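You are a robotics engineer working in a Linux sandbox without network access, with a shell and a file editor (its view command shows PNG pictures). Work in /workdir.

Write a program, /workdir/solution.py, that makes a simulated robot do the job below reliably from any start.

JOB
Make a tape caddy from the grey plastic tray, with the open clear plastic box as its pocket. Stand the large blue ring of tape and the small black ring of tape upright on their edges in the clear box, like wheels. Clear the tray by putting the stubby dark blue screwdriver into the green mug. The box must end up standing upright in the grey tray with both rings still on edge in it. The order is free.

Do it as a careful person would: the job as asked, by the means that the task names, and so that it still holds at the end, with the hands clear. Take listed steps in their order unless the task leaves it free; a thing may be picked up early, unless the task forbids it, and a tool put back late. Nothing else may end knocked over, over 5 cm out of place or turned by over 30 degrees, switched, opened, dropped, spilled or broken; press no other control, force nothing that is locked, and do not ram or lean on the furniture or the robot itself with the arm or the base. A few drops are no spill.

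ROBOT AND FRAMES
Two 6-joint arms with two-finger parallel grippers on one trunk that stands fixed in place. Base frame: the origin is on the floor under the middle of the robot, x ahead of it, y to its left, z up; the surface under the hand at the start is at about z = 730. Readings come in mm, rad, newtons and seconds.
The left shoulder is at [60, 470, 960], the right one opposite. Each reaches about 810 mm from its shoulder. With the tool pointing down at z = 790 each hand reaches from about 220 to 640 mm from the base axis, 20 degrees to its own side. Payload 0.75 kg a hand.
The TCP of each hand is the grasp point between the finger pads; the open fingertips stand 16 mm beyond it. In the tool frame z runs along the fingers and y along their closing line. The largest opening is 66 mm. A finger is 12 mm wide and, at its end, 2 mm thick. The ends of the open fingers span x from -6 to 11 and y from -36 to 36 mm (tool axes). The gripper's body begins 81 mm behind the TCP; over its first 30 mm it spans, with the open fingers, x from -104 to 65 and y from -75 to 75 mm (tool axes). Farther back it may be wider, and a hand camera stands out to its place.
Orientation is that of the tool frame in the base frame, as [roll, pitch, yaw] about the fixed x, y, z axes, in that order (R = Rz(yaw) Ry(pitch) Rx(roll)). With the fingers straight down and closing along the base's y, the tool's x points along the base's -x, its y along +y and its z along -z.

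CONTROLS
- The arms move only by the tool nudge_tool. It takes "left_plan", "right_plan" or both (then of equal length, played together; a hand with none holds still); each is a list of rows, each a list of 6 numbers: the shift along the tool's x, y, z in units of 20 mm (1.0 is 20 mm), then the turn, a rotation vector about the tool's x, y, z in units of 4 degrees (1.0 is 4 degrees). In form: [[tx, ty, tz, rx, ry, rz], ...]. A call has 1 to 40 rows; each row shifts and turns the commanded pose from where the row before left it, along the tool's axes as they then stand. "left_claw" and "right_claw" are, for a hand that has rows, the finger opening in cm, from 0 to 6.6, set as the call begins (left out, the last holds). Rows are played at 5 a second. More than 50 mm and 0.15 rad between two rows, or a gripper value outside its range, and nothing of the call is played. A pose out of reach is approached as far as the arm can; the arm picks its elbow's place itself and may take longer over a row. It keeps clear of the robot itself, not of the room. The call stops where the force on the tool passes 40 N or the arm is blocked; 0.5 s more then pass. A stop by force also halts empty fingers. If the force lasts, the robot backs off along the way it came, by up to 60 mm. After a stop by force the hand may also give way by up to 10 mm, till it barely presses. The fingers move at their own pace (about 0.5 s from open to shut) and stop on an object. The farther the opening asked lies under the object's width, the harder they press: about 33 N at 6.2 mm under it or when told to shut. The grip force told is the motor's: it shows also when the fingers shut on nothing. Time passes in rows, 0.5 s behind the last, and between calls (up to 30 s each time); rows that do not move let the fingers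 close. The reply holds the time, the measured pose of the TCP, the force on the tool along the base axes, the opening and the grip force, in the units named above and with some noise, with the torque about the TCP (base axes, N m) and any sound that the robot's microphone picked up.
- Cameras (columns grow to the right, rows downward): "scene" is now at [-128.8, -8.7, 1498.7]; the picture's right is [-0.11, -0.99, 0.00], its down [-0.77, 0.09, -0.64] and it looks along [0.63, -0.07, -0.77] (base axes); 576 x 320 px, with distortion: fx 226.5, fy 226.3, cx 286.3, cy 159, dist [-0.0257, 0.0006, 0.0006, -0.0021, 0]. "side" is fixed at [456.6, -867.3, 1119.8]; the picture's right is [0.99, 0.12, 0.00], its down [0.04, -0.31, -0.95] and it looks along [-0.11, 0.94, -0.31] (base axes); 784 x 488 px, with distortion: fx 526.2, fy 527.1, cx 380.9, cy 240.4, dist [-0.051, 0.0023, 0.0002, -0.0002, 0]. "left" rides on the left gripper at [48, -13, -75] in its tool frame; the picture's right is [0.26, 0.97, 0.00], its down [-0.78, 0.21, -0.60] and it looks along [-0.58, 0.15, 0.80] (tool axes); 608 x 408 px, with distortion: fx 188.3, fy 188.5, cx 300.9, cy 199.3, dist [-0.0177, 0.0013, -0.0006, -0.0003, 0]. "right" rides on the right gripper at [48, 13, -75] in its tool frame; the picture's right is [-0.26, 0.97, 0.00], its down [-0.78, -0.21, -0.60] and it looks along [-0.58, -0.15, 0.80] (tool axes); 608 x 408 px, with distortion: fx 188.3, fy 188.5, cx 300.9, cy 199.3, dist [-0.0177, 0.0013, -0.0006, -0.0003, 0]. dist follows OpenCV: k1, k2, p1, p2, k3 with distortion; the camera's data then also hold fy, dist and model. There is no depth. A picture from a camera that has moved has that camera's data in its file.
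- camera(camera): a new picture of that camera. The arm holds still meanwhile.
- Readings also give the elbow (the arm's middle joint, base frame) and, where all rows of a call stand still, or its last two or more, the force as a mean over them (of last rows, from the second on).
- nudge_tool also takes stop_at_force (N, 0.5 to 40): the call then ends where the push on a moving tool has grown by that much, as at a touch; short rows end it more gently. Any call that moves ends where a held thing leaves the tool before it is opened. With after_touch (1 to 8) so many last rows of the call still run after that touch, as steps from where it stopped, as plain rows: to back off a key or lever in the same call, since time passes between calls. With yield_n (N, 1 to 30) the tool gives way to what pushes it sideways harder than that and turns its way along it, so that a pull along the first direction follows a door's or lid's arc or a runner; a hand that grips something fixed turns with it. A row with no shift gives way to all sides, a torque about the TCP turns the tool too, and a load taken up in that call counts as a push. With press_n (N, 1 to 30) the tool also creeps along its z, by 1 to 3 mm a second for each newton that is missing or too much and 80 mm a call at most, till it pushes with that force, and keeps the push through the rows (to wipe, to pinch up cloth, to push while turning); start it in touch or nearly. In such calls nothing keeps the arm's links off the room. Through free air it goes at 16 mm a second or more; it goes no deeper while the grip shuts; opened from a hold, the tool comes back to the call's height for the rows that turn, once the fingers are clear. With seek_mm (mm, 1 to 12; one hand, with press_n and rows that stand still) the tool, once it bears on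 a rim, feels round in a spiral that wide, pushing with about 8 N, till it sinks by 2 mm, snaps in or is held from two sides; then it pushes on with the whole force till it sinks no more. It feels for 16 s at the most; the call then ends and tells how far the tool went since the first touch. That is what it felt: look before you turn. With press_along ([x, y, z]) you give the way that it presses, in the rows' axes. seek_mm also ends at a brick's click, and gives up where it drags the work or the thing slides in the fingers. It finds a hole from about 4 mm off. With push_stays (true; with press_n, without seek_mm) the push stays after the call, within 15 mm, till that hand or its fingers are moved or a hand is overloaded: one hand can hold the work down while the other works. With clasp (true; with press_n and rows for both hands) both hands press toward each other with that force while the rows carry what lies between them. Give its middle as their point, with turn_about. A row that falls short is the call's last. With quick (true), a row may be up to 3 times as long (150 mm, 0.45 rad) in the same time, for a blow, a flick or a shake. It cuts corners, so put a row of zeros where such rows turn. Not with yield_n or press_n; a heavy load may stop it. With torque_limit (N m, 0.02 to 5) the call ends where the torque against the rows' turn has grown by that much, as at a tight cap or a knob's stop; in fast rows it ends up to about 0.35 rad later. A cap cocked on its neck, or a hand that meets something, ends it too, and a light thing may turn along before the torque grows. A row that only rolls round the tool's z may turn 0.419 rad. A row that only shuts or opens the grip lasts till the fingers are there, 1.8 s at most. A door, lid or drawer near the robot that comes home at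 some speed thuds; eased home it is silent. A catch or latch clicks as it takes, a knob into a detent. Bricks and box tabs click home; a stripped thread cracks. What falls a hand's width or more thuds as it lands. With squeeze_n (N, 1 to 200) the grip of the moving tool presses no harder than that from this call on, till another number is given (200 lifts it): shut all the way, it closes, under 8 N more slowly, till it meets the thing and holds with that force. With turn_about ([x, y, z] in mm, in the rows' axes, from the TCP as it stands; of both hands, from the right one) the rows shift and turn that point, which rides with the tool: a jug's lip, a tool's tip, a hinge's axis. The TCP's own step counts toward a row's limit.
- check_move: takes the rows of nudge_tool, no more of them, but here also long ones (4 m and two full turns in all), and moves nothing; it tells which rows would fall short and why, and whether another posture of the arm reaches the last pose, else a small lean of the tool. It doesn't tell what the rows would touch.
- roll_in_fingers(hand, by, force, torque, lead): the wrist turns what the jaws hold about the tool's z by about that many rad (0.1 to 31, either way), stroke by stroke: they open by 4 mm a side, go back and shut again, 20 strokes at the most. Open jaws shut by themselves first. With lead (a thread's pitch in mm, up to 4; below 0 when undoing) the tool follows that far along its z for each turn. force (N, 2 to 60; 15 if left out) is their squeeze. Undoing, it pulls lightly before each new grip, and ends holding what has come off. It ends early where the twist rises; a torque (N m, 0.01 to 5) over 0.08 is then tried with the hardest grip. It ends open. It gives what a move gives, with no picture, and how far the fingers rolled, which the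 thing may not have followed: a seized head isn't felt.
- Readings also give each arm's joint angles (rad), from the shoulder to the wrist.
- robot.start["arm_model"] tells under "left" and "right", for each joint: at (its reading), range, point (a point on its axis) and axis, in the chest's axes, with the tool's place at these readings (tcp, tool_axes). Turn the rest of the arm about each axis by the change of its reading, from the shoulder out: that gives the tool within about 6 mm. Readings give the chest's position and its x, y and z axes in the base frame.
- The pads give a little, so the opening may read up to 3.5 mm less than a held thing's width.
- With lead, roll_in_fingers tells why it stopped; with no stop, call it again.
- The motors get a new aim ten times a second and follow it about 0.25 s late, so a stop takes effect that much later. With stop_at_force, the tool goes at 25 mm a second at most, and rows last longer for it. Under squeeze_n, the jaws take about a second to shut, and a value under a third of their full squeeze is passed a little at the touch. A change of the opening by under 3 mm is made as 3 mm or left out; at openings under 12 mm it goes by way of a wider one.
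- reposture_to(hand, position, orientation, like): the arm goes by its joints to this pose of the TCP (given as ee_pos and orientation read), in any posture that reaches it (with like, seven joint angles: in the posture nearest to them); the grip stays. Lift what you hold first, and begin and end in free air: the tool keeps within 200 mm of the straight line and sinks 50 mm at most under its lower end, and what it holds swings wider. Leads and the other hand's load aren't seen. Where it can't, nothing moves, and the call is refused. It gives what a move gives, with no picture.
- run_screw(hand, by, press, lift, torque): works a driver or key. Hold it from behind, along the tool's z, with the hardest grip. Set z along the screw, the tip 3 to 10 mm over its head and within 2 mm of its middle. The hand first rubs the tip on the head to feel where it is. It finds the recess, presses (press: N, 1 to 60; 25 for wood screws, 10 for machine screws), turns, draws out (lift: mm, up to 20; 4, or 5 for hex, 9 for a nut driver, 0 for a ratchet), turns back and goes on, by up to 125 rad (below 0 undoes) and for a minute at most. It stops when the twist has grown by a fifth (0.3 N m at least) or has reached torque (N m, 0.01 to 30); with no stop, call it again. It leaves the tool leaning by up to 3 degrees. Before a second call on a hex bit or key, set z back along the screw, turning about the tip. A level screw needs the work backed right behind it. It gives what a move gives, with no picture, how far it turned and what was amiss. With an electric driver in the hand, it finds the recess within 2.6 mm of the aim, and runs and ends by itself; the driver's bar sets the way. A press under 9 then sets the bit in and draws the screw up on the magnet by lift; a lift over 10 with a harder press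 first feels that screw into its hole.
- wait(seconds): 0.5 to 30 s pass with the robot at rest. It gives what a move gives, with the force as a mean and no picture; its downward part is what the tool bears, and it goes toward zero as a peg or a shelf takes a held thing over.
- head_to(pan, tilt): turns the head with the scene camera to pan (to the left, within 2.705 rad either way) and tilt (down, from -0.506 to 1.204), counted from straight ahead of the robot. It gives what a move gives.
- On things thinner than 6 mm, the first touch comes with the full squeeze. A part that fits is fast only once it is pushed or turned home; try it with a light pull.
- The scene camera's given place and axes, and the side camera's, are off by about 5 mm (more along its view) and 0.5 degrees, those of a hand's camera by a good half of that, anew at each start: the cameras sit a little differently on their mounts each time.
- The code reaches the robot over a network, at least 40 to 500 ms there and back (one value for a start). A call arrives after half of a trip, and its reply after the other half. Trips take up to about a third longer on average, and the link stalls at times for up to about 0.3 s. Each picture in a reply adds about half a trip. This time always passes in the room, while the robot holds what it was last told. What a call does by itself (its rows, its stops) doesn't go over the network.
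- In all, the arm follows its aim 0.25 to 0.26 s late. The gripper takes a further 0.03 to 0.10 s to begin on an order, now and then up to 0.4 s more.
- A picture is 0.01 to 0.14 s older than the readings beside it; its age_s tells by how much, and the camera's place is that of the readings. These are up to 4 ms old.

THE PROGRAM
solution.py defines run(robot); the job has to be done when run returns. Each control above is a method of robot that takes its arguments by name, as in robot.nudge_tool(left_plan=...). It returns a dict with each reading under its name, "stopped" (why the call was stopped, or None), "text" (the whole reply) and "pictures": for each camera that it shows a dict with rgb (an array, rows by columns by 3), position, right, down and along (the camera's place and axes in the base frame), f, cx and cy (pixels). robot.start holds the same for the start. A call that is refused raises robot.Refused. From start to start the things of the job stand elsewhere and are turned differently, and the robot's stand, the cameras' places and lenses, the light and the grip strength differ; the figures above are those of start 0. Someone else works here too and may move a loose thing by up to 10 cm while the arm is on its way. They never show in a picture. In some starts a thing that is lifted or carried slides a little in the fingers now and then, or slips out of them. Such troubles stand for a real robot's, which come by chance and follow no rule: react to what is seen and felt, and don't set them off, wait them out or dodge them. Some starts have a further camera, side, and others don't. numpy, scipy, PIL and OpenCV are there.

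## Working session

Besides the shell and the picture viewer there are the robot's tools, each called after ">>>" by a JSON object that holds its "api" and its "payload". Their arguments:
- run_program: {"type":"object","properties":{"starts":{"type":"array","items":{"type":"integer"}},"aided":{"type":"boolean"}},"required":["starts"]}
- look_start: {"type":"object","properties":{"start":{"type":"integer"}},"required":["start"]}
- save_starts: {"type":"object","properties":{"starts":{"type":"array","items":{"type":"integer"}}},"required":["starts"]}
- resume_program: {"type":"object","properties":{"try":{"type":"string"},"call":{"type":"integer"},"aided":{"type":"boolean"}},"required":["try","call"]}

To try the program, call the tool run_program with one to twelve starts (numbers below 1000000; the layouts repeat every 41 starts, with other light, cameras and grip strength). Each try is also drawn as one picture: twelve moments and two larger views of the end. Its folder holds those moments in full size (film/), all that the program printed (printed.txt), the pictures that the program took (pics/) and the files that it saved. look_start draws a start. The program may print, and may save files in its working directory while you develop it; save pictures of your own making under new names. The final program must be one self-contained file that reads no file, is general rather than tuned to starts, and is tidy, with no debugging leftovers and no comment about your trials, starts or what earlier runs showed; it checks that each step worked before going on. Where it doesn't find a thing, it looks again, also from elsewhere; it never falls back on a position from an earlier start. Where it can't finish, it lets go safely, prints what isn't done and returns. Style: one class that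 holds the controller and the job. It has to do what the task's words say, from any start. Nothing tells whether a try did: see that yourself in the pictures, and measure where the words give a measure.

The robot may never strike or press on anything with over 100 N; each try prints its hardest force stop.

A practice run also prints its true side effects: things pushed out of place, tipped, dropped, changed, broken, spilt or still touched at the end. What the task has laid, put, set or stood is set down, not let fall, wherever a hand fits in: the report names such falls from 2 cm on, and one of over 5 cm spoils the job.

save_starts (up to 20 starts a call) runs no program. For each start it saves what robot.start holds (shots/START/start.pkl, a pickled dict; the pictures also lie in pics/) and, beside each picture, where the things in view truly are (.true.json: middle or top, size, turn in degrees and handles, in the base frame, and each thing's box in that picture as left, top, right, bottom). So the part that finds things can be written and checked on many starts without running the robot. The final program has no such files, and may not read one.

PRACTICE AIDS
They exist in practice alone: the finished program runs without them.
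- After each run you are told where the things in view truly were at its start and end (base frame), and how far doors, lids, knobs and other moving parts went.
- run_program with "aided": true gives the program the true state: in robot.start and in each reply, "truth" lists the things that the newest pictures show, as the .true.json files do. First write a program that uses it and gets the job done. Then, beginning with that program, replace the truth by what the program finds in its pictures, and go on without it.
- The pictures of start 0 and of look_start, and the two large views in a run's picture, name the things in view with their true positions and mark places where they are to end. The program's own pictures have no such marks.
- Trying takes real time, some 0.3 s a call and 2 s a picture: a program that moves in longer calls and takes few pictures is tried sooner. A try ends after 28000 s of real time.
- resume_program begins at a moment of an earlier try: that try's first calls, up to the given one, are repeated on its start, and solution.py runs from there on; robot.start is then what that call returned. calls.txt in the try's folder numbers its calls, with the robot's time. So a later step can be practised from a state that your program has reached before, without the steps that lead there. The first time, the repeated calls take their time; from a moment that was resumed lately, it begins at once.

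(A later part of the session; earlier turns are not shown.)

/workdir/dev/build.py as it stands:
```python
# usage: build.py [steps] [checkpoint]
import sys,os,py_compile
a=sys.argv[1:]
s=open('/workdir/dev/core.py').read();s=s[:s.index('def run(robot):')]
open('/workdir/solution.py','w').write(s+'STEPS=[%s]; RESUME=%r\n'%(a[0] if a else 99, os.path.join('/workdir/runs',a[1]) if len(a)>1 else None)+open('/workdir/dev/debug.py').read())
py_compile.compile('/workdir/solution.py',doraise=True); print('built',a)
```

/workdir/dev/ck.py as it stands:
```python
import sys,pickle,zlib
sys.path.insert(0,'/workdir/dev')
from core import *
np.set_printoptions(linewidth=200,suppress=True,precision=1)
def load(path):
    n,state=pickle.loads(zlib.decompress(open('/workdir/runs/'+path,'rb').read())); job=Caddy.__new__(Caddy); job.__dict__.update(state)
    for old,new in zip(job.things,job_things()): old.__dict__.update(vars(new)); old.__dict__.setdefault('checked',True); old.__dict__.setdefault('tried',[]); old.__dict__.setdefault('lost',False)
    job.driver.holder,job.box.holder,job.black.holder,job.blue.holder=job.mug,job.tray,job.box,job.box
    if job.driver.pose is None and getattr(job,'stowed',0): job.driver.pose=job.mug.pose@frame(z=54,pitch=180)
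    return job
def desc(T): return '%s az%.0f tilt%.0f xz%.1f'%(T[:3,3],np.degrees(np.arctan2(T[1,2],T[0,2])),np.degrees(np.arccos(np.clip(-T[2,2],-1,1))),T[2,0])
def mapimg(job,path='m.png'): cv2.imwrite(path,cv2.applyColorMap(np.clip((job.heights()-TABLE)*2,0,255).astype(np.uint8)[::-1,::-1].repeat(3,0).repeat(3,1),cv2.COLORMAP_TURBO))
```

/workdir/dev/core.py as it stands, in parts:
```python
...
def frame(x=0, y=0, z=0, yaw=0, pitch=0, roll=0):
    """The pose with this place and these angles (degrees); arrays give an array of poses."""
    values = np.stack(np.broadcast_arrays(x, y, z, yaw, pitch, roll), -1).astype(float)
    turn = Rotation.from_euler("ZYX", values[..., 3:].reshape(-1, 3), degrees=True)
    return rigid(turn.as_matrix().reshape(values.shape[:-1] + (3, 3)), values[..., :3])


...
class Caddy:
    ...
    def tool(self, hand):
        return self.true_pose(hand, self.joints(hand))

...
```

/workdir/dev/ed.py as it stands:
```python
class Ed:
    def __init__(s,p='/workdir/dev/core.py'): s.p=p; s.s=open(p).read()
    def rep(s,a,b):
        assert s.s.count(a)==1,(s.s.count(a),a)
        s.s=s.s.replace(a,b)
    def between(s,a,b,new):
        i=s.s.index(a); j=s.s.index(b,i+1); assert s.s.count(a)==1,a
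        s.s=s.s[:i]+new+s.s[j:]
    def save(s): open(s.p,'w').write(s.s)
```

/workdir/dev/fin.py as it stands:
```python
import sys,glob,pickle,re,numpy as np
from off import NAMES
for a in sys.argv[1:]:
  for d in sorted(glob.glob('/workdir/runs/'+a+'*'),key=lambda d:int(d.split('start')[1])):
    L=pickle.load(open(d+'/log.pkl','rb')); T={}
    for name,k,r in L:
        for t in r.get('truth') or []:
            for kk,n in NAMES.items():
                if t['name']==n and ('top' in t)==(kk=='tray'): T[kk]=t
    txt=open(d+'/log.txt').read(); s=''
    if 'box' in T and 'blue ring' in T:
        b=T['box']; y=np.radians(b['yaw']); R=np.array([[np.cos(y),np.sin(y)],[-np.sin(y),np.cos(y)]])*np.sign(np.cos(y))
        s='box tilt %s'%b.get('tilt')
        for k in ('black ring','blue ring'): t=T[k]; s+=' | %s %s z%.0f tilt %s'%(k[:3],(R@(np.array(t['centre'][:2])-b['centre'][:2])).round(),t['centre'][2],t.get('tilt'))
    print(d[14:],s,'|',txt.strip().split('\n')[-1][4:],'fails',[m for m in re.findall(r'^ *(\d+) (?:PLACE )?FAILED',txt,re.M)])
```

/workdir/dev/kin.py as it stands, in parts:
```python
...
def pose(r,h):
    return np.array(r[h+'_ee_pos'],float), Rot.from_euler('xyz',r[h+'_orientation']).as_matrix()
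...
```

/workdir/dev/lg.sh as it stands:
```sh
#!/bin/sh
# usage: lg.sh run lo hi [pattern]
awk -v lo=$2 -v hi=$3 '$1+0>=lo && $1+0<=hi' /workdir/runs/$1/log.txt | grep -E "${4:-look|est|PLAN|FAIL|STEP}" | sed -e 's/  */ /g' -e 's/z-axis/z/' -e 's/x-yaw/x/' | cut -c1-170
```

>>> {"api": "resume_program", "payload": {"try": "021_start22", "call": 181, "aided": true}}

```text
start 22: the program ran to its end; ended at 449 s after 19 calls; force stops 0; side effects: none; picture: runs/027_start22/film.png
truly, at the start (base frame, mm): masking tape middle [443.0, 54.0, 742.0], turned 13.0 degrees; spares box top [402.0, -189.0, 734.0], turned -10.0 degrees; insulating tape middle [547.0, -356.0, 739.0], turned -23.0 degrees; stubby screwdriver middle [660.0, -150.0, 750.0], turned 180.0 degrees; mug middle [485.0, 277.0, 777.0], turned 178.0 degrees; spares box middle [402.0, -189.0, 760.0], turned -10.0 degrees; ball tray top [660.0, -150.0, 734.0], turned -90.0 degrees; sponge middle [595.0, 130.0, 746.0]; ball tube cap middle [710.0, 70.0, 868.0], turned 180.0 degrees; lid middle [400.0, -450.0, 748.0], turned 180.0 degrees; ball tube middle [710.0, 70.0, 797.0], turned 180.0 degrees
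truly, at the end (base frame, mm): masking tape middle [652.0, -164.0, 794.0], turned 175.0 degrees; spares box top [648.0, -143.0, 738.0], turned 172.0 degrees; insulating tape middle [681.0, -132.0, 769.0], turned -2.0 degrees; stubby screwdriver middle [508.0, 282.0, 783.0], turned 71.0 degrees; mug middle [485.0, 277.0, 777.0], turned 178.0 degrees; spares box middle [648.0, -143.0, 764.0], turned 172.0 degrees; ball tray top [663.0, -150.0, 734.0], turned -90.0 degrees; ball tray middle [663.0, -150.0, 746.0], turned -90.0 degrees; usb stick middle [636.0, -325.0, 734.0], turned -110.0 degrees; ball tube middle [710.0, 70.0, 797.0], turned 180.0 degrees; ball tube cap middle [710.0, 70.0, 868.0], turned 180.0 degrees; wooden riser middle [867.0, 12.0, 809.0], turned 180.0 degrees; plastic tub middle [867.0, 12.0, 956.0], turned 180.0 degrees; sponge middle [595.0, 130.0, 746.0]; gamepad plug middle [723.0, -561.0, 742.0], turned 13.0 degrees; lid middle [400.0, -450.0, 748.0], turned 180.0 degrees
truly, parts that move: top pedestal drawer slides from 0 (shut) to 455 (open) mm: 0 at the start, 0 to 0 on the way, 0 at the end
start [ 679.6 -178.   832.3] 18.0 [651.0, -156.0, 795.0] 176.0 89
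open [ 680.4 -177.1  833.5] 21.0 [653.0, -160.0, 795.0] -176.0 85
open [ 680.2 -177.   833. ] 24.0 [653.0, -161.0, 795.0] -179.0 86
open [ 680.8 -177.   833.6] 30.0 [653.0, -162.0, 794.0] 179.0 86
open [ 680.7 -176.9  833.3] 40.0 [652.0, -164.0, 794.0] 176.0 89
out [ 680.  -183.1  833.8] 40.0 [652.0, -164.0, 794.0] 175.0 90
out [ 679.1 -189.6  832.5] 40.0 [652.0, -164.0, 794.0] 175.0 90
out [ 679.2 -196.1  833.2] 40.0 [652.0, -164.0, 794.0] 175.0 90
out [ 677.8 -206.6  833.6] 40.0 [652.0, -164.0, 794.0] 175.0 90
out [ 675.  -220.5  831.2] 40.0 [652.0, -164.0, 794.0] 175.0 90
```

```bash
cd /workdir/dev; python3 - <<'EOF'
from ed import Ed
e=Ed()
e.rep('''def hold(rest, pads, opening, release, widths, cost=0, backs=True, entry=None):
    """A way of gripping, given by poses of the pads over the spot that the thing rests on."""''',
'''def hold(rest, pads, opening, release, widths, cost=0, threaded=False, entry=None):
    """A way of gripping, given by poses of the pads over the spot that the thing rests on.

    A threaded grip has a finger through a ring's hole; the entry is a waypoint just before the grip.
    """''')
e.rep("widths=widths, cost=cost, backs=backs,","widths=widths, cost=cost, threaded=threaded,")
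e.rep("np.array([-1, 1]), z=[14], pitch=[148, 154, 180, 206, 212])","np.array([-1, 1]), z=[width / 2 + 4.5],\n                   pitch=[148, 154, 180, 206, 212])")
e.rep("frame(z=2 * radius - (11 if small else 20), yaw=90","frame(z=2 * radius - 0.75 * (radius - core), yaw=90")
e.rep("(width - 5, width + 3), backs=False)","(width - 5, width + 3))")
e.rep("cost=3 * small)]","cost=3 * small, threaded=True)]")
e.rep("                          backs=False, entry=","                          entry=")
e.rep("cost=np.repeat([2.5, 1], 3), backs=False)","cost=np.repeat([2.5, 1], 3))")
e.rep('''        away = self.tool(hand) @ frame(z=-60) if hold.backs else frame(z=60) @ self.tool(hand)
''','''        tool, axis = self.tool(hand), thing.pose[:3, 2]
        away = frame(*(axis * np.copysign(55, -axis @ tool[:3, 2]) if hold.threaded else (0, 0, 55))) @ tool
''')
e.save()
EOF
python3 build.py; cat p2.py; OMP_NUM_THREADS=1 python3 p2.py '021_start62/ck1[146]0*' '021_start22/ck1[35]*'
```

```text
built []
from ck import *
import time,glob
def show(path,name=None):
    job=load(path)
    th=[t for t in (job.driver,job.box,job.black,job.blue) if not job.in_place(t)]
    if not th: return
    th=th[0]; t=time.time()
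    try: p=job.choose(th)
    except Failed as f: print(path,f); return
    t=time.time()-t; goal=p.make_goal(th,p.hand); tools=goal.places[:,None]@th.symmetry@p.grip
    c=job.place_cost(p.hand,th,p.hold,goal,tools).ravel(); T=tools.reshape(-1,4,4)[np.argmin(c)]
    print(path[4:].replace('start','').replace('.pkl',''),th.name[:3],p.hand.name[0],p.make_goal.__name__[:5],'h%d'%[h is p.hold for h in th.holds].index(True),'%.1f'%p.cost,desc(p.tool),'->',desc(T),'yz%.1f'%T[2,1],'c%.1f'%c.min(),'%.0fs'%t,flush=True)
if __name__=='__main__':
    for a in sys.argv[1:]:
        for f in sorted(glob.glob('/workdir/runs/'+a)): show(f[14:])
62/ck140 bla r table h2 3.0 [ 481.6 -337.   748. ] az-84 tilt34 xz0.6 -> [ 475.8 -312.7  768. ] az-60 tilt56 xz-0.8 yz0.0 c2.7 5s
62/ck160 bla r final h0 4.5 [ 469.8 -325.8  792.2] az29 tilt12 xz-0.2 -> [ 643.3 -132.2  792.5] az-4 tilt36 xz0.6 yz-0.0 c4.2 0s
22/ck130 bla r final h0 3.3 [ 522.  -339.   792.3] az104 tilt0 xz-0.0 -> [ 632.7 -140.6  792.6] az-5 tilt36 xz0.6 yz-0.0 c3.0 0s
22/ck155 blu r final h1 2.8 [399.9  41.7 755.4] az96 tilt32 xz-0.5 -> [ 679.6 -183.   830.3] az59 tilt69 xz0.6 yz0.7 c2.5 0s
```

```bash
cd /workdir/dev; ./lg.sh 021_start50 48 64; echo; ./lg.sh 021_start66 108 126 .
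```

```text
 51 look l ['scr'] blu 1.00/0.8 bla 0.98/1.0 scr* 0.85/1.0 box~ 0.74/0.5
 51 est [492.3 -18.6 746.5] z -16.2 90.0 x 73.7 | true [488.0, -16.0, 746.0] 165.0 0 [730.0, 763.0]
 54 look l ['scr'] blu 1.00/0.6 bla 0.97/0.4 (scr -0.00/1.0) [scr?45 0.00/0.0] [scr?130 0.21/0.9] [scr?310 0.15/0.8]
 54 est [492.3 -18.6 746.5] z -16.2 90.0 x 73.7 | true [571.0, 6.0, 746.0] 164.0 0 [730.0, 763.0]
 54 FAILED the screwdriver is not where it was
 55 STEP screwdriver
 58 look l ['scr'] tra 0.97/0.4 blu 1.00/1.0 mug 0.96/0.9 (scr -0.00/1.0) [scr?45 0.00/0.0] [scr?130 0.91/0.9] scr* 0.91/0.9
 58 est [575.8 3. 746.5] z -18.5 90.0 x 73.7 | true [571.0, 6.0, 746.0] 164.0 0 [730.0, 763.0]
 58 PLAN screwdriver left final hold 1 cost 3.40 [544.5 13.5 750.8] az-18 tilt35 xz0.6 cpu 18
 61 look l ['scr'] tra 0.78/0.5 blu 1.00/0.6 bla 1.00/1.0 scr* 0.84/1.0
 61 est [576.5 3.5 746.5] z -17.3 90.0 x 53.6 | true [571.0, 6.0, 746.0] 164.0 0 [730.0, 763.0]
 63 look l ['scr'] tra 0.79/0.4 bla 1.00/0.4 scr* 0.81/1.0
 63 est [576.3 3.3 746.5] z -17.6 90.0 x 63.6 | true [571.0, 6.0, 746.0] 164.0 0 [730.0, 763.0]

108 fingers 24 24.1 [ 604.7 -187.3 790. ]
109 glide r [ 576.5 -195.7 842.2] az17 tilt29 xz0.5 err [1.1 2.3 2.4] [0.3 0.4 0.1] n1 F [18. 9.8 -6.4] w 24.1
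110 glide r [ 562.4 -200. 888.4] az17 tilt29 xz0.5 err [ 0.2 -0.2 -0.7] [-0.3 -0. 0.3] n1 F [17.9 10.3 -4.5] w 65.6
111 look r ['box'] tra 0.85/0.9 blu~ 0.95/1.0 bla 0.97/0.7 [box?45 0.77/0.9] box* 0.77/0.9
111 est [ 614.1 -143.6 734. ] z -113.3 0.0 x -1.3 | true [606.0, -147.0, 764.0] -2.0 0 [734.0, 795.0]
111 STEP black ring
111 PLAN black ring right table hold 2 cost 1.86 [ 585.8 -406.9 748. ] az-48 tilt34 xz0.6 cpu 25
112 travel r [ 550.3 -367.4 826.7] az-48 tilt34 xz0.6 err [-0. 1.8 0.3] q [ 24 46 82 -43 52 -80] rows 13 w 65.6
113 look r ['bla'] bla* 0.92/1.0
113 est [ 590.4 -412.1 739.6] z 145.8 0.0 x -20.0 | true [582.0, -412.0, 739.0] 95.0 0 [730.0, 749.0]
114 glide r [ 552.1 -369.5 780.1] az-48 tilt34 xz0.6 err [-0.2 1.6 0.4] [ 0.4 -0.2 0. ] n1 F [-7.3 -1.8 5. ] w 65.6
115 look r ['bla'] bla* 0.93/1.0
115 est [ 590.3 -412. 739.7] z 149.0 0.1 x -20.9 | true [582.0, -412.0, 739.0] 95.0 0 [730.0, 749.0]
116 glide r [ 557.2 -375.2 768.5] az-48 tilt34 xz0.6 err [-0.4 0.2 -0.9] [ 0.2 -0.3 -0.1] n1 F [-14.5 -5.4 6.5] w 65.6
117 glide r [ 585.6 -406.8 748. ] az-48 tilt34 xz0.6 err [-1.3 8.8 0.6] [ 0.4 -0.4 -0.5] n1 F [-15.5 -1.2 6.5] w 65.6
118 glide r [ 565.6 -377.8 790.2] az-47 tilt34 xz0.6 err [-0.5 -1.8 0.5] [-0.1 0. 0.6] n1 F [15. 4.6 -8.5] w 65.6
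118 FAILED something is in the way of the black ring
119 glide r [ 565.1 -379.5 850.6] az-47 tilt34 xz0.6 err [-0.2 0. -0.9] [-0.4 -0.2 -0.2] n1 F [-2.8 -2.4 -8.4] w 65.6
119 STEP black ring
120 travel r [ 598.8 -460.4 923.2] az100 tilt15 xz-0.3 err [ 0.3 -0.9 -2.3] q [ -5 56 37 15 93 -105] rows 13 w 65.6
121 look r ['bla'] tra~ 0.98/0.9 bla 0.99/1.0 mug~ 0.71/1.0 box~ 0.79/1.0
121 est [ 594.1 -411.7 739.7] z 130.2 0.1 x -18.8 | true [588.0, -412.0, 739.0] 101.0 0 [730.0, 749.0]
121 PLAN black ring right table hold 2 cost 2.08 [ 589.4 -416.9 748. ] az48 tilt34 xz0.6 cpu 28
123 travel r [ 553.9 -456.4 826.7] az48 tilt34 xz0.6 err [ 2.3 -1.3 4. ] q [-10 41 90 49 41 88] rows 53 w 65.6
124 look r ['bla'] tra 0.98/0.4 bla* 0.94/1.0
124 est [ 597.4 -411. 739.6] z -144.4 0.0 x -18.0 | true [588.0, -412.0, 739.0] 101.0 0 [730.0, 749.0]
125 glide r [ 559.1 -453.6 780.1] az48 tilt34 xz0.6 err [-0.2 -0.6 -0.9] [ 0.2 -0.3 0.4] n1 F [-13.9 1.5 5.6] w 65.6
126 look r ['bla'] bla* 0.93/1.0
126 est [ 597.4 -410.7 739.7] z -139.5 0.1 x -19.6 | true [588.0, -412.0, 739.0] 101.0 0 [730.0, 749.0]
```

>>> {"api": "run_program", "payload": {"starts": [62,22,82,84,85,86,89,90,92,93,94,96], "aided": true}}

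```text
start 62: the program ran to its end; ended at 475 s after 212 calls; force stops 0; side effects: none; picture: runs/028_start62/film.png
truly, at the start (base frame, mm): masking tape middle [360.0, 42.0, 742.0], turned 95.0 degrees; spares box top [362.0, -222.0, 734.0], turned 163.0 degrees; insulating tape middle [480.0, -340.0, 739.0], turned -93.0 degrees; stubby screwdriver middle [660.0, -150.0, 750.0], turned 180.0 degrees; mug middle [596.0, 285.0, 777.0], turned -35.0 degrees; spares box middle [362.0, -222.0, 760.0], turned 163.0 degrees; ball tray top [660.0, -150.0, 734.0], turned -90.0 degrees; lid middle [400.0, -450.0, 748.0], turned 180.0 degrees; sponge middle [595.0, 130.0, 746.0]
truly, at the end (base frame, mm): masking tape middle [659.0, -169.0, 792.0], turned -4.0 degrees; spares box top [658.0, -149.0, 738.0], turned 0.0 degrees; insulating tape middle [662.0, -132.0, 769.0], turned -1.0 degrees; stubby screwdriver middle [583.0, 303.0, 784.0], turned 69.0 degrees; mug middle [596.0, 285.0, 777.0], turned -35.0 degrees; spares box middle [658.0, -149.0, 764.0], turned 0.0 degrees; ball tray top [660.0, -153.0, 734.0], turned -89.0 degrees; lid middle [400.0, -450.0, 748.0], turned 180.0 degrees
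truly, parts that move: top pedestal drawer slides from 0 (shut) to 455 (open) mm: 0 at the start, 0 to 0 on the way, 0 at the end
something is in the way of the black ring

start 22: the program ran to its end; ended at 495 s after 202 calls; force stops 0; side effects: none; picture: runs/028_start22/film.png
truly, at the start (base frame, mm): masking tape middle [443.0, 54.0, 742.0], turned 13.0 degrees; spares box top [402.0, -189.0, 734.0], turned -10.0 degrees; insulating tape middle [547.0, -356.0, 739.0], turned -23.0 degrees; stubby screwdriver middle [660.0, -150.0, 750.0], turned 180.0 degrees; mug middle [485.0, 277.0, 777.0], turned 178.0 degrees; spares box middle [402.0, -189.0, 760.0], turned -10.0 degrees; ball tray top [660.0, -150.0, 734.0], turned -90.0 degrees; sponge middle [595.0, 130.0, 746.0]; ball tube cap middle [710.0, 70.0, 868.0], turned 180.0 degrees; lid middle [400.0, -450.0, 748.0], turned 180.0 degrees; ball tube middle [710.0, 70.0, 797.0], turned 180.0 degrees
truly, at the end (base frame, mm): masking tape middle [659.0, -161.0, 792.0], turned 179.0 degrees; spares box top [649.0, -149.0, 738.0], turned 1.0 degrees; insulating tape middle [651.0, -133.0, 769.0], turned 1.0 degrees; stubby screwdriver middle [506.0, 282.0, 784.0], turned 64.0 degrees; mug middle [485.0, 277.0, 777.0], turned 178.0 degrees; spares box middle [649.0, -149.0, 764.0], turned 1.0 degrees; ball tray top [662.0, -151.0, 734.0], turned -90.0 degrees; lid middle [400.0, -450.0, 748.0], turned 180.0 degrees
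truly, parts that move: top pedestal drawer slides from 0 (shut) to 455 (open) mm: 0 at the start, 0 to 0 on the way, 0 at the end; middle pedestal drawer slides from 0 (shut) to 455 (open) mm: 0 at the start, 0 to 0 on the way, 0 at the end
the box is not where it was

start 82: the program ran to its end; ended at 434 s after 177 calls; force stops 0; side effects: none; picture: runs/028_start82/film.png
truly, at the start (base frame, mm): masking tape middle [373.0, -71.0, 742.0], turned -7.0 degrees; spares box top [298.0, -250.0, 734.0], turned 57.0 degrees; insulating tape middle [502.0, -343.0, 739.0], turned -41.0 degrees; stubby screwdriver middle [610.0, -200.0, 750.0], turned -180.0 degrees; mug middle [494.0, 271.0, 777.0], turned -113.0 degrees; spares box middle [298.0, -250.0, 760.0], turned 57.0 degrees; ball tray top [610.0, -200.0, 734.0], turned -90.0 degrees; lid middle [350.0, -500.0, 748.0], turned -180.0 degrees; usb stick middle [586.0, -375.0, 734.0], turned -110.0 degrees; ball tray middle [610.0, -200.0, 746.0], turned -90.0 degrees; sponge middle [545.0, 80.0, 746.0]; ball tube cap middle [660.0, 20.0, 868.0], turned -180.0 degrees
truly, at the end (base frame, mm): masking tape middle [622.0, -206.0, 794.0], turned -172.0 degrees; spares box top [607.0, -194.0, 738.0], turned -175.0 degrees; insulating tape middle [588.0, -180.0, 769.0], turned 5.0 degrees; stubby screwdriver middle [506.0, 292.0, 783.0], turned 40.0 degrees; mug middle [494.0, 270.0, 777.0], turned -115.0 degrees; spares box middle [607.0, -194.0, 764.0], turned -175.0 degrees; ball tray top [610.0, -199.0, 734.0], turned -90.0 degrees; lid middle [350.0, -500.0, 748.0], turned -180.0 degrees

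start 84: the program ran to its end; ended at 495 s after 209 calls; force stops 0; side effects: none; picture: runs/028_start84/film.png
truly, at the start (base frame, mm): masking tape middle [356.0, -128.0, 742.0], turned 95.0 degrees; spares box top [320.0, -395.0, 734.0], turned 18.0 degrees; insulating tape middle [496.0, -394.0, 739.0], turned 116.0 degrees; stubby screwdriver middle [610.0, -250.0, 750.0], turned 180.0 degrees; mug middle [548.0, 200.0, 777.0], turned 80.0 degrees; spares box middle [320.0, -395.0, 760.0], turned 18.0 degrees; ball tray top [610.0, -250.0, 734.0], turned -90.0 degrees; lid middle [350.0, -550.0, 748.0], turned 180.0 degrees; usb stick middle [586.0, -425.0, 734.0], turned -110.0 degrees; ball tray middle [610.0, -250.0, 746.0], turned -90.0 degrees
truly, at the end (base frame, mm): masking tape middle [609.0, -263.0, 794.0], turned 177.0 degrees; spares box top [608.0, -250.0, 738.0], turned 177.0 degrees; insulating tape middle [626.0, -236.0, 769.0], turned -3.0 degrees; stubby screwdriver middle [551.0, 186.0, 784.0], turned 41.0 degrees; mug middle [548.0, 200.0, 777.0], turned 80.0 degrees; spares box middle [608.0, -250.0, 764.0], turned 177.0 degrees; ball tray top [610.0, -251.0, 734.0], turned -90.0 degrees; lid middle [350.0, -550.0, 748.0], turned 180.0 degrees
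truly, parts that move: space bar slides from 0 (shut) to 1 (open) mm: -0 at the start, -0 to -0 on the way, -0 at the end
the black ring has moved

start 85: the program ran to its end; ended at 476 s after 194 calls; force stops 0; side effects: none; picture: runs/028_start85/film.png
truly, at the start (base frame, mm): masking tape middle [367.0, -42.0, 742.0], turned -169.0 degrees; spares box top [385.0, -282.0, 734.0], turned -178.0 degrees; insulating tape middle [503.0, -388.0, 739.0], turned -114.0 degrees; stubby screwdriver middle [610.0, -150.0, 750.0], turned 180.0 degrees; mug middle [468.0, 299.0, 777.0], turned -22.0 degrees; spares box middle [385.0, -282.0, 760.0], turned -178.0 degrees; ball tray top [610.0, -150.0, 734.0], turned -90.0 degrees; ball tube cap middle [660.0, 70.0, 868.0], turned 180.0 degrees; sponge middle [545.0, 130.0, 746.0]; lid middle [350.0, -450.0, 748.0], turned 180.0 degrees; ball tube middle [660.0, 70.0, 797.0], turned 180.0 degrees; usb stick middle [586.0, -325.0, 734.0], turned -110.0 degrees; ball tray middle [610.0, -150.0, 746.0], turned -90.0 degrees
truly, at the end (base frame, mm): masking tape middle [616.0, -158.0, 792.0], turned -1.0 degrees; spares box top [606.0, -146.0, 738.0], turned -2.0 degrees; insulating tape middle [614.0, -131.0, 769.0], turned 178.0 degrees; stubby screwdriver middle [450.0, 314.0, 784.0], turned 110.0 degrees; mug middle [468.0, 299.0, 777.0], turned -22.0 degrees; spares box middle [606.0, -146.0, 764.0], turned -2.0 degrees; ball tray top [610.0, -150.0, 734.0], turned -90.0 degrees; lid middle [350.0, -450.0, 748.0], turned 180.0 degrees
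truly, parts that move: space bar slides from 0 (shut) to 1 (open) mm: -0 at the start, -0 to -0 on the way, -0 at the end

start 86: the program ran to its end; ended at 459 s after 192 calls; force stops 0; side effects: none; picture: runs/028_start86/film.png
truly, at the start (base frame, mm): masking tape middle [363.0, -60.0, 742.0], turned -8.0 degrees; spares box top [418.0, -317.0, 734.0], turned 129.0 degrees; insulating tape middle [554.0, -397.0, 739.0], turned 87.0 degrees; stubby screwdriver middle [660.0, -200.0, 750.0], turned 180.0 degrees; mug middle [570.0, 249.0, 777.0], turned -6.0 degrees; spares box middle [418.0, -317.0, 760.0], turned 129.0 degrees; ball tray top [660.0, -200.0, 734.0], turned -90.0 degrees; lid middle [400.0, -500.0, 748.0], turned 180.0 degrees; sponge middle [595.0, 80.0, 746.0]; ball tube cap middle [710.0, 20.0, 868.0], turned 180.0 degrees; usb stick middle [636.0, -375.0, 734.0], turned -110.0 degrees; ball tube middle [710.0, 20.0, 797.0], turned 180.0 degrees
truly, at the end (base frame, mm): masking tape middle [655.0, -214.0, 794.0], turned 172.0 degrees; spares box top [657.0, -198.0, 738.0], turned -8.0 degrees; insulating tape middle [655.0, -185.0, 768.0], turned 177.0 degrees; stubby screwdriver middle [559.0, 260.0, 782.0], turned 73.0 degrees; mug middle [570.0, 249.0, 777.0], turned -6.0 degrees; spares box middle [657.0, -198.0, 764.0], turned -8.0 degrees; ball tray top [660.0, -201.0, 734.0], turned -90.0 degrees; lid middle [400.0, -500.0, 748.0], turned 180.0 degrees
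truly, parts that move: top pedestal drawer slides from 0 (shut) to 455 (open) mm: 0 at the start, 0 to 0 on the way, 0 at the end
the screwdriver is not where it was

start 89: the program ran to its end; ended at 437 s after 182 calls; force stops 0; side effects: none; picture: runs/028_start89/film.png
truly, at the start (base frame, mm): masking tape middle [338.0, 87.0, 742.0], turned -145.0 degrees; spares box top [356.0, -195.0, 734.0], turned -12.0 degrees; insulating tape middle [579.0, -401.0, 739.0], turned 44.0 degrees; stubby screwdriver middle [610.0, -150.0, 750.0], turned -180.0 degrees; mug middle [498.0, 303.0, 777.0], turned 158.0 degrees; spares box middle [356.0, -195.0, 760.0], turned -12.0 degrees; ball tray top [610.0, -150.0, 734.0], turned -90.0 degrees; lid middle [350.0, -450.0, 748.0], turned -180.0 degrees; usb stick middle [586.0, -325.0, 734.0], turned -110.0 degrees; sponge middle [545.0, 130.0, 746.0]; ball tube cap middle [660.0, 70.0, 868.0], turned -180.0 degrees; ball tray middle [610.0, -150.0, 746.0], turned -90.0 degrees
truly, at the end (base frame, mm): masking tape middle [609.0, -159.0, 794.0], turned 1.0 degrees; spares box top [608.0, -146.0, 738.0], turned -179.0 degrees; insulating tape middle [612.0, -132.0, 769.0], turned 1.0 degrees; stubby screwdriver middle [520.0, 303.0, 784.0], turned 76.0 degrees; mug middle [498.0, 303.0, 777.0], turned 158.0 degrees; spares box middle [608.0, -146.0, 764.0], turned -179.0 degrees; ball tray top [610.0, -150.0, 734.0], turned -90.0 degrees; lid middle [350.0, -450.0, 748.0], turned -180.0 degrees
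truly, parts that move: space bar slides from 0 (shut) to 1 (open) mm: -0 at the start, -0 to -0 on the way, -0 at the end; laptop lid turns from 0 (shut) to 135 (open) degrees: 122.3 at the start, 122.3 to 122.3 on the way, 122.3 at the end

start 90: the program ran to its end; ended at 446 s after 195 calls; force stops 0; side effects: none; picture: runs/028_start90/film.png
truly, at the start (base frame, mm): masking tape middle [335.0, -43.0, 742.0], turned -95.0 degrees; spares box top [364.0, -228.0, 734.0], turned 170.0 degrees; insulating tape middle [499.0, -351.0, 739.0], turned 123.0 degrees; stubby screwdriver middle [660.0, -200.0, 750.0], turned -180.0 degrees; mug middle [533.0, 225.0, 777.0], turned -56.0 degrees; spares box middle [364.0, -228.0, 760.0], turned 170.0 degrees; ball tray top [660.0, -200.0, 734.0], turned -90.0 degrees; lid middle [400.0, -500.0, 748.0], turned -180.0 degrees; sponge middle [595.0, 80.0, 746.0]; ball tube cap middle [710.0, 20.0, 868.0], turned -180.0 degrees; ball tube middle [710.0, 20.0, 797.0], turned -180.0 degrees; usb stick middle [636.0, -375.0, 734.0], turned -110.0 degrees
truly, at the end (base frame, mm): masking tape middle [674.0, -206.0, 794.0], turned 178.0 degrees; spares box top [663.0, -197.0, 738.0], turned -2.0 degrees; insulating tape middle [668.0, -181.0, 769.0], turned 179.0 degrees; stubby screwdriver middle [526.0, 246.0, 784.0], turned 60.0 degrees; mug middle [533.0, 225.0, 777.0], turned -56.0 degrees; spares box middle [663.0, -197.0, 764.0], turned -2.0 degrees; ball tray top [660.0, -200.0, 734.0], turned -90.0 degrees; lid middle [400.0, -500.0, 748.0], turned -180.0 degrees
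truly, parts that move: top pedestal drawer slides from 0 (shut) to 455 (open) mm: 0 at the start, 0 to 0 on the way, 0 at the end
the blue ring is not where it was

start 92: the program ran to its end; ended at 507 s after 185 calls; force stops 0; side effects: none; picture: runs/028_start92/film.png
truly, at the start (base frame, mm): masking tape middle [416.0, 27.0, 742.0], turned 2.0 degrees; spares box top [367.0, -190.0, 734.0], turned 10.0 degrees; insulating tape middle [453.0, -355.0, 739.0], turned 159.0 degrees; stubby screwdriver middle [660.0, -200.0, 750.0], turned -180.0 degrees; mug middle [523.0, 306.0, 777.0], turned -155.0 degrees; spares box middle [367.0, -190.0, 760.0], turned 10.0 degrees; ball tray top [660.0, -200.0, 734.0], turned -90.0 degrees; sponge middle [595.0, 80.0, 746.0]; ball tube cap middle [710.0, 20.0, 868.0], turned -180.0 degrees; lid middle [400.0, -500.0, 748.0], turned -180.0 degrees; ball tube middle [710.0, 20.0, 797.0], turned -180.0 degrees; ball tray middle [660.0, -200.0, 746.0], turned -90.0 degrees; usb stick middle [636.0, -375.0, 734.0], turned -110.0 degrees
truly, at the end (base frame, mm): masking tape middle [657.0, -216.0, 792.0], turned 176.0 degrees; spares box top [657.0, -202.0, 738.0], turned 176.0 degrees; insulating tape middle [691.0, -190.0, 769.0], turned 176.0 degrees; stubby screwdriver middle [541.0, 320.0, 783.0], turned 74.0 degrees; mug middle [523.0, 306.0, 777.0], turned -155.0 degrees; spares box middle [657.0, -202.0, 764.0], turned 176.0 degrees; ball tray top [661.0, -206.0, 734.0], turned -89.0 degrees; lid middle [400.0, -500.0, 748.0], turned -180.0 degrees
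truly, parts that move: top pedestal drawer slides from 0 (shut) to 455 (open) mm: 0 at the start, 0 to 0 on the way, 0 at the end

start 93: the program ran to its end; ended at 441 s after 190 calls; force stops 0; side effects: none; picture: runs/028_start93/film.png
truly, at the start (base frame, mm): masking tape middle [412.0, -15.0, 742.0], turned 71.0 degrees; spares box top [345.0, -277.0, 734.0], turned 159.0 degrees; insulating tape middle [450.0, -408.0, 739.0], turned -9.0 degrees; stubby screwdriver middle [660.0, -250.0, 750.0], turned -180.0 degrees; mug middle [640.0, 204.0, 777.0], turned -147.0 degrees; spares box middle [345.0, -277.0, 760.0], turned 159.0 degrees; ball tray top [660.0, -250.0, 734.0], turned -90.0 degrees; lid middle [400.0, -550.0, 748.0], turned -180.0 degrees; sponge middle [595.0, 30.0, 746.0]; ball tray middle [660.0, -250.0, 746.0], turned -90.0 degrees; usb stick middle [636.0, -425.0, 734.0], turned -110.0 degrees
truly, at the end (base frame, mm): masking tape middle [671.0, -260.0, 792.0], turned -180.0 degrees; spares box top [656.0, -249.0, 738.0], turned -3.0 degrees; insulating tape middle [642.0, -233.0, 769.0], turned -3.0 degrees; stubby screwdriver middle [663.0, 217.0, 784.0], turned 11.0 degrees; mug middle [640.0, 204.0, 777.0], turned -147.0 degrees; spares box middle [656.0, -249.0, 764.0], turned -3.0 degrees; ball tray top [660.0, -249.0, 734.0], turned -90.0 degrees; lid middle [400.0, -550.0, 748.0], turned -180.0 degrees
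truly, parts that move: top pedestal drawer slides from 0 (shut) to 455 (open) mm: 0 at the start, 0 to 0 on the way, 0 at the end

start 94: the program ran to its end; ended at 412 s after 184 calls; force stops 0; side effects: none; picture: runs/028_start94/film.png
truly, at the start (base frame, mm): masking tape middle [402.0, -13.0, 742.0], turned -47.0 degrees; spares box top [373.0, -283.0, 734.0], turned -140.0 degrees; insulating tape middle [514.0, -433.0, 739.0], turned -112.0 degrees; stubby screwdriver middle [660.0, -250.0, 750.0], turned 180.0 degrees; mug middle [630.0, 214.0, 777.0], turned -16.0 degrees; spares box middle [373.0, -283.0, 760.0], turned -140.0 degrees; ball tray top [660.0, -250.0, 734.0], turned -90.0 degrees; sponge middle [595.0, 30.0, 746.0]; ball tube cap middle [710.0, -30.0, 868.0], turned 180.0 degrees; ball tube middle [710.0, -30.0, 797.0], turned 180.0 degrees
truly, at the end (base frame, mm): masking tape middle [659.0, -262.0, 792.0], turned 172.0 degrees; spares box top [656.0, -246.0, 738.0], turned -9.0 degrees; insulating tape middle [658.0, -234.0, 769.0], turned -7.0 degrees; stubby screwdriver middle [617.0, 223.0, 783.0], turned 34.0 degrees; mug middle [630.0, 214.0, 777.0], turned -16.0 degrees; spares box middle [656.0, -246.0, 764.0], turned -9.0 degrees; ball tray top [664.0, -250.0, 734.0], turned -90.0 degrees; lid middle [400.0, -550.0, 748.0], turned 180.0 degrees
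truly, parts that move: top pedestal drawer slides from 0 (shut) to 455 (open) mm: 0 at the start, 0 to 0 on the way, 0 at the end; space bar slides from 0 (shut) to 1 (open) mm: -0 at the start, -0 to -0 on the way, -0 at the end

start 96: the program ran to its end; ended at 508 s after 201 calls; force stops 0; side effects: none; picture: runs/028_start96/film.png
truly, at the start (base frame, mm): masking tape middle [361.0, 87.0, 742.0], turned 153.0 degrees; spares box top [364.0, -288.0, 734.0], turned -136.0 degrees; insulating tape middle [500.0, -436.0, 739.0], turned 80.0 degrees; stubby screwdriver middle [610.0, -200.0, 750.0], turned 180.0 degrees; mug middle [564.0, 228.0, 777.0], turned -41.0 degrees; spares box middle [364.0, -288.0, 760.0], turned -136.0 degrees; ball tray top [610.0, -200.0, 734.0], turned -90.0 degrees; sponge middle [545.0, 80.0, 746.0]; ball tube cap middle [660.0, 20.0, 868.0], turned 180.0 degrees; lid middle [350.0, -500.0, 748.0], turned 180.0 degrees; ball tube middle [660.0, 20.0, 797.0], turned 180.0 degrees; usb stick middle [586.0, -375.0, 734.0], turned -110.0 degrees; ball tray middle [610.0, -200.0, 746.0], turned -90.0 degrees
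truly, at the end (base frame, mm): masking tape middle [606.0, -207.0, 792.0], turned 1.0 degrees; spares box top [605.0, -196.0, 738.0], turned 1.0 degrees; insulating tape middle [572.0, -181.0, 769.0], turned 1.0 degrees; stubby screwdriver middle [557.0, 247.0, 784.0], turned 45.0 degrees; mug middle [564.0, 228.0, 777.0], turned -41.0 degrees; spares box middle [605.0, -196.0, 764.0], turned 1.0 degrees; ball tray top [610.0, -201.0, 734.0], turned -90.0 degrees; lid middle [350.0, -500.0, 748.0], turned 180.0 degrees
truly, parts that move: top pedestal drawer slides from 0 (shut) to 455 (open) mm: 0 at the start, 0 to 0 on the way, 0 at the end; middle pedestal drawer slides from 0 (shut) to 455 (open) mm: 0 at the start, 0 to 0 on the way, 0 at the end; space bar slides from 0 (shut) to 1 (open) mm: -0 at the start, -0 to -0 on the way, -0 at the end
something is in the way of the black ring
the blue ring is not where it was
```

```bash
cd /workdir/dev; export OMP_NUM_THREADS=1; cp core.py bak/core_028.py; python3 fin.py 028; python3 gap.py 028 | awk '{$2=$3=$4=$5="";print}' | sed 's/  */ /g'
```

```text
028_start22 box tilt 0 | bla [ 2. 16.] z769 tilt 90 | blu [ 10. -12.] z792 tilt 90 | cpu 46 clock 495.3 fails ['93']
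028_start62 box tilt 0 | bla [ 4. 17.] z769 tilt 90 | blu [  1. -20.] z792 tilt 90 | cpu 43 clock 475.0 fails ['151']
028_start82 box tilt 0 | bla [-18.  16.] z769 tilt 90 | blu [ 14. -13.] z794 tilt 90 | cpu 45 clock 433.8 fails []
028_start84 box tilt 0 | bla [17. 15.] z769 tilt 90 | blu [  2. -13.] z794 tilt 90 | cpu 53 clock 495.1 fails ['130']
028_start85 box tilt 0 | bla [ 7. 15.] z769 tilt 90 | blu [ 10. -12.] z792 tilt 90 | cpu 43 clock 475.7 fails []
028_start86 box tilt 0 | bla [-4. 13.] z768 tilt 90 | blu [  0. -16.] z794 tilt 90 | cpu 47 clock 459.1 fails ['55']
028_start89 box tilt 0 | bla [ 4. 14.] z769 tilt 90 | blu [  1. -13.] z794 tilt 90 | cpu 45 clock 437.1 fails []
028_start90 box tilt 0 | bla [ 4. 16.] z769 tilt 90 | blu [11. -9.] z794 tilt 90 | cpu 46 clock 446.1 fails ['152']
028_start92 box tilt 0 | bla [33. 14.] z769 tilt 90 | blu [  1. -14.] z792 tilt 90 | cpu 43 clock 507.1 fails []
028_start93 box tilt 0 | bla [-15.  15.] z769 tilt 90 | blu [ 16. -10.] z792 tilt 90 | cpu 45 clock 440.5 fails []
028_start94 box tilt 0 | bla [ 0. 12.] z769 tilt 90 | blu [  5. -15.] z792 tilt 90 | cpu 43 clock 412.4 fails []
028_start96 box tilt 0 | bla [-33.  16.] z769 tilt 90 | blu [  1. -11.] z792 tilt 90 | cpu 48 clock 508.0 fails ['145', '164']
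028_start22 ] az65 tilt70 xz0.6 yz0.75 rim 7.8 black 21.0 strain 0.3 moved [2. 0.] 2.0
028_start62 az64 tilt70 xz0.5 yz0.77 rim 10.7 black 22.9 strain 0.0 moved [-4. -9.] 9.0
028_start82 az78 tilt74 xz0.6 yz0.75 rim 8.0 black 32.8 strain 0.3 moved [11. 2.] 0.0
028_start84 az68 tilt72 xz0.8 yz0.58 rim 3.6 black 16.3 strain 1.3 moved [-1. 0.] 0.0
028_start85 az67 tilt66 xz0.7 yz0.62 rim 5.0 black 16.4 strain 0.6 moved [4. 0.] 1.0
028_start86 az59 tilt70 xz0.6 yz0.76 rim 7.1 black 22.9 strain 0.4 moved [-3. -3.] -3.0
028_start89 az72 tilt74 xz0.6 yz0.76 rim 5.0 black 19.0 strain 1.1 moved [-5. 0.] 0.0
028_start90 az62 tilt71 xz0.6 yz0.74 rim 5.5 black 17.4 strain 0.7 moved [6. 0.] 0.0
028_start92 az61 tilt69 xz0.6 yz0.73 rim 7.9 black 19.4 strain 0.3 moved [0. 0.] 0.0
028_start93 az63 tilt74 xz0.6 yz0.76 rim 4.7 black 27.0 strain 1.0 moved [10. 1.] 4.0
028_start94 ] az59 tilt67 xz0.7 yz0.62 rim 3.8 black 17.0 strain 0.9 moved [1. 0.] 0.0
028_start96 az71 tilt65 xz0.7 yz0.59 rim 4.9 black 37.3 strain 0.5 moved [0. 0.] 0.0
```

```bash
cd /workdir/dev; ./lg.sh 028_start62 142 153 'est|glide|fingers|FAIL|PLAN'; echo; ./lg.sh 028_start96 136 148 'est|glide|fingers|FAIL|PLAN'; echo; ./lg.sh 028_start84 125 131; python3 - <<'EOF'
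import re,glob,numpy as np
for d in sorted(glob.glob('/workdir/runs/02[18]_*')):
    t=open(d+'/log.txt').read()
    for m in re.finditer(r'PLAN black ring (\w+) table hold 2(.*?)(fingers 0|FAILED)',t,re.S):
        g=re.findall(r'az(-?\d+) tilt34 xz\S+ err \[(.*?)\]',m[2]); g=g[-2] if m[3]=='FAILED' else g[-1]; a=np.radians(int(g[0])); e=np.array(g[1].split(),float)
        print(d[14:],m[3][:3],'along %.1f side %.1f z %.1f'%(e[0]*np.cos(a)+e[1]*np.sin(a),-e[0]*np.sin(a)+e[1]*np.cos(a),e[2]),end='; ')
EOF
```

```text
142 glide r [ 479.2 -321.2 827.1] az29 tilt12 xz-0.2 err [-2.6 -0.4 -1.9] [-0.2 0.3 -0.7] n1 F [ -2.2 0.2 -10. ] w 18.1
143 est [ 480.1 -319.7 795. ] z -58.0 89.6 x 29.9 | true [475.0, -318.0, 793.0] 32.0 90 [756.0, 831.0]
146 est [ 663.1 -150.9 734.3] z -151.5 0.1 x 0.0 | true [658.0, -150.0, 764.0] 0.0 0 [734.0, 795.0]
146 est [ 666.6 -135.5 846.2] z 89.6 89.7 x 0.0 | true [663.0, -134.0, 844.0] 0.0 90 [802.0, 887.0]
147 glide r [ 642.1 -136. 861.4] az-0 tilt37 xz0.6 err [ 1.9 0.3 -0.1] [-0. -0.1 -0.1] n1 F [29. 23.1 -5.5] w 18.1
151 glide r [ 642.1 -136. 843.4] az-0 tilt37 xz0.6 err [ 0.8 -5.6 -2.2] [-0.4 -0.3 -0.3] n4 F [5. 4.2 4.1] w 18.1
151 PLACE FAILED something is in the way of the black ring
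152 glide r [ 642.9 -141.6 876.3] az-1 tilt37 xz0.6 err [0.3 1. 4.4] [0.4 0.5 0.3] n1 F [ 3.1 1.2 -8.8] w 18.1
153 est [ 664.2 -138.9 854.8] z 89.9 89.7 x 0.4 | true [660.0, -139.0, 853.0] -1.0 90 [810.0, 896.0]

136 est [ 480.3 -378.7 797.4] z -74.9 88.6 x -52.9 | true [471.0, -384.0, 795.0] 14.0 90 [751.0, 839.0]
139 est [ 612.9 -189.4 734.2] z -128.2 0.0 x 1.5 | true [605.0, -196.0, 764.0] 1.0 0 [734.0, 795.0]
139 est [ 614. -174.4 843. ] z 91.4 90.4 x 0.4 | true [608.0, -181.0, 840.0] -177.0 89 [799.0, 880.0]
141 glide r [ 594.4 -173.6 865.1] az-1 tilt25 xz0.4 err [-0.1 1.2 0.9] [ 0.2 -0. -0.1] n2 F [22.2 16.3 -2.7] w 18.1
145 glide r [ 594.4 -173.6 847.1] az-1 tilt25 xz0.4 err [-2.6 -2.1 -5. ] [-0.4 -0.6 0.2] n4 F [4.3 3.4 5. ] w 18.1
145 PLACE FAILED something is in the way of the black ring
146 glide r [ 591.8 -175.7 877.1] az-2 tilt24 xz0.4 err [ 0.1 1.3 -0.4] [0.2 0. 0.1] n1 F [-1.2 0.1 -9.5] w 18.1
147 est [ 609.9 -174.3 846.7] z 91.1 90.1 x 0.9 | true [604.0, -182.0, 844.0] -178.0 89 [803.0, 885.0]

125 look r ['box'] tra 0.98/0.8 blu~ 1.00/1.0 mug~ 0.83/0.4 [box?45 0.73/0.9] box* 0.74/0.9
125 est [ 618. -241.2 734.1] z -95.9 0.0 x -2.5 | true [608.0, -250.0, 764.0] 177.0 0 [734.0, 795.0]
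125 STEP black ring
125 PLAN black ring right table hold 2 cost 1.17 [ 501.7 -383.1 748. ] az-36 tilt34 xz0.6 cpu 36
127 look r ['bla'] tra 0.79/0.6 bla* 0.95/1.0 box~ 0.51/0.7
127 est [ 506.9 -387.5 739.5] z -146.5 0.0 x -7.1 | true [496.0, -394.0, 739.0] 116.0 0 [730.0, 749.0]
130 look r ['bla'] (bla -0.02/1.0) [bla?45 0.41/0.6] [bla?130 0.96/0.7] bla* 0.96/0.7
130 est [ 499.7 -456.3 739.6] z 100.0 0.0 x -1.5 | true [487.0, -462.0, 739.0] 112.0 0 [730.0, 749.0]
130 FAILED the black ring has moved
131 STEP black ring
131 PLAN black ring right table hold 2 cost 1.18 [ 497.5 -449.6 748. ] az-72 tilt34 xz0.6 cpu 42
021_start124 fin along -0.1 side -0.0 z 0.4; 021_start22 fin along 0.4 side 0.2 z 0.8; 021_start29 fin along 0.2 side -0.4 z -0.3; 021_start46 fin along -3.3 side 1.9 z 1.1; 021_start47 fin along 0.0 side 1.0 z -0.4; 021_start50 fin along -0.1 side 1.1 z 1.8; 021_start54 fin along -5.2 side 1.3 z -0.3; 021_start58 fin along -0.4 side 1.9 z 1.8; 021_start62 fin along -1.7 side 0.5 z -0.4; 021_start66 FAI along -7.4 side 4.9 z 0.6; 021_start66 fin along -4.0 side -4.4 z 0.4; 028_start22 fin along -0.3 side 0.1 z 0.4; 028_start62 fin along -0.7 side 0.9 z 2.8; 028_start82 fin along -2.2 side 0.4 z -0.3; 028_start84 FAI along 0.3 side 1.8 z -1.8; 028_start84 fin along -0.4 side 1.4 z 0.7; 028_start85 fin along -2.0 side -2.0 z 2.4; 028_start86 fin along -4.1 side 1.3 z -0.4; 028_start89 fin along -3.1 side 3.4 z 0.6; 028_start90 fin along -1.2 side 1.0 z -0.2; 028_start92 fin along -0.6 side 1.3 z 0.8; 028_start93 fin along 0.1 side -0.4 z -0.4; 028_start94 fin along -0.5 side 0.5 z 0.2; 028_start96 fin along 0.0 side -0.6 z 1.7; 
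```

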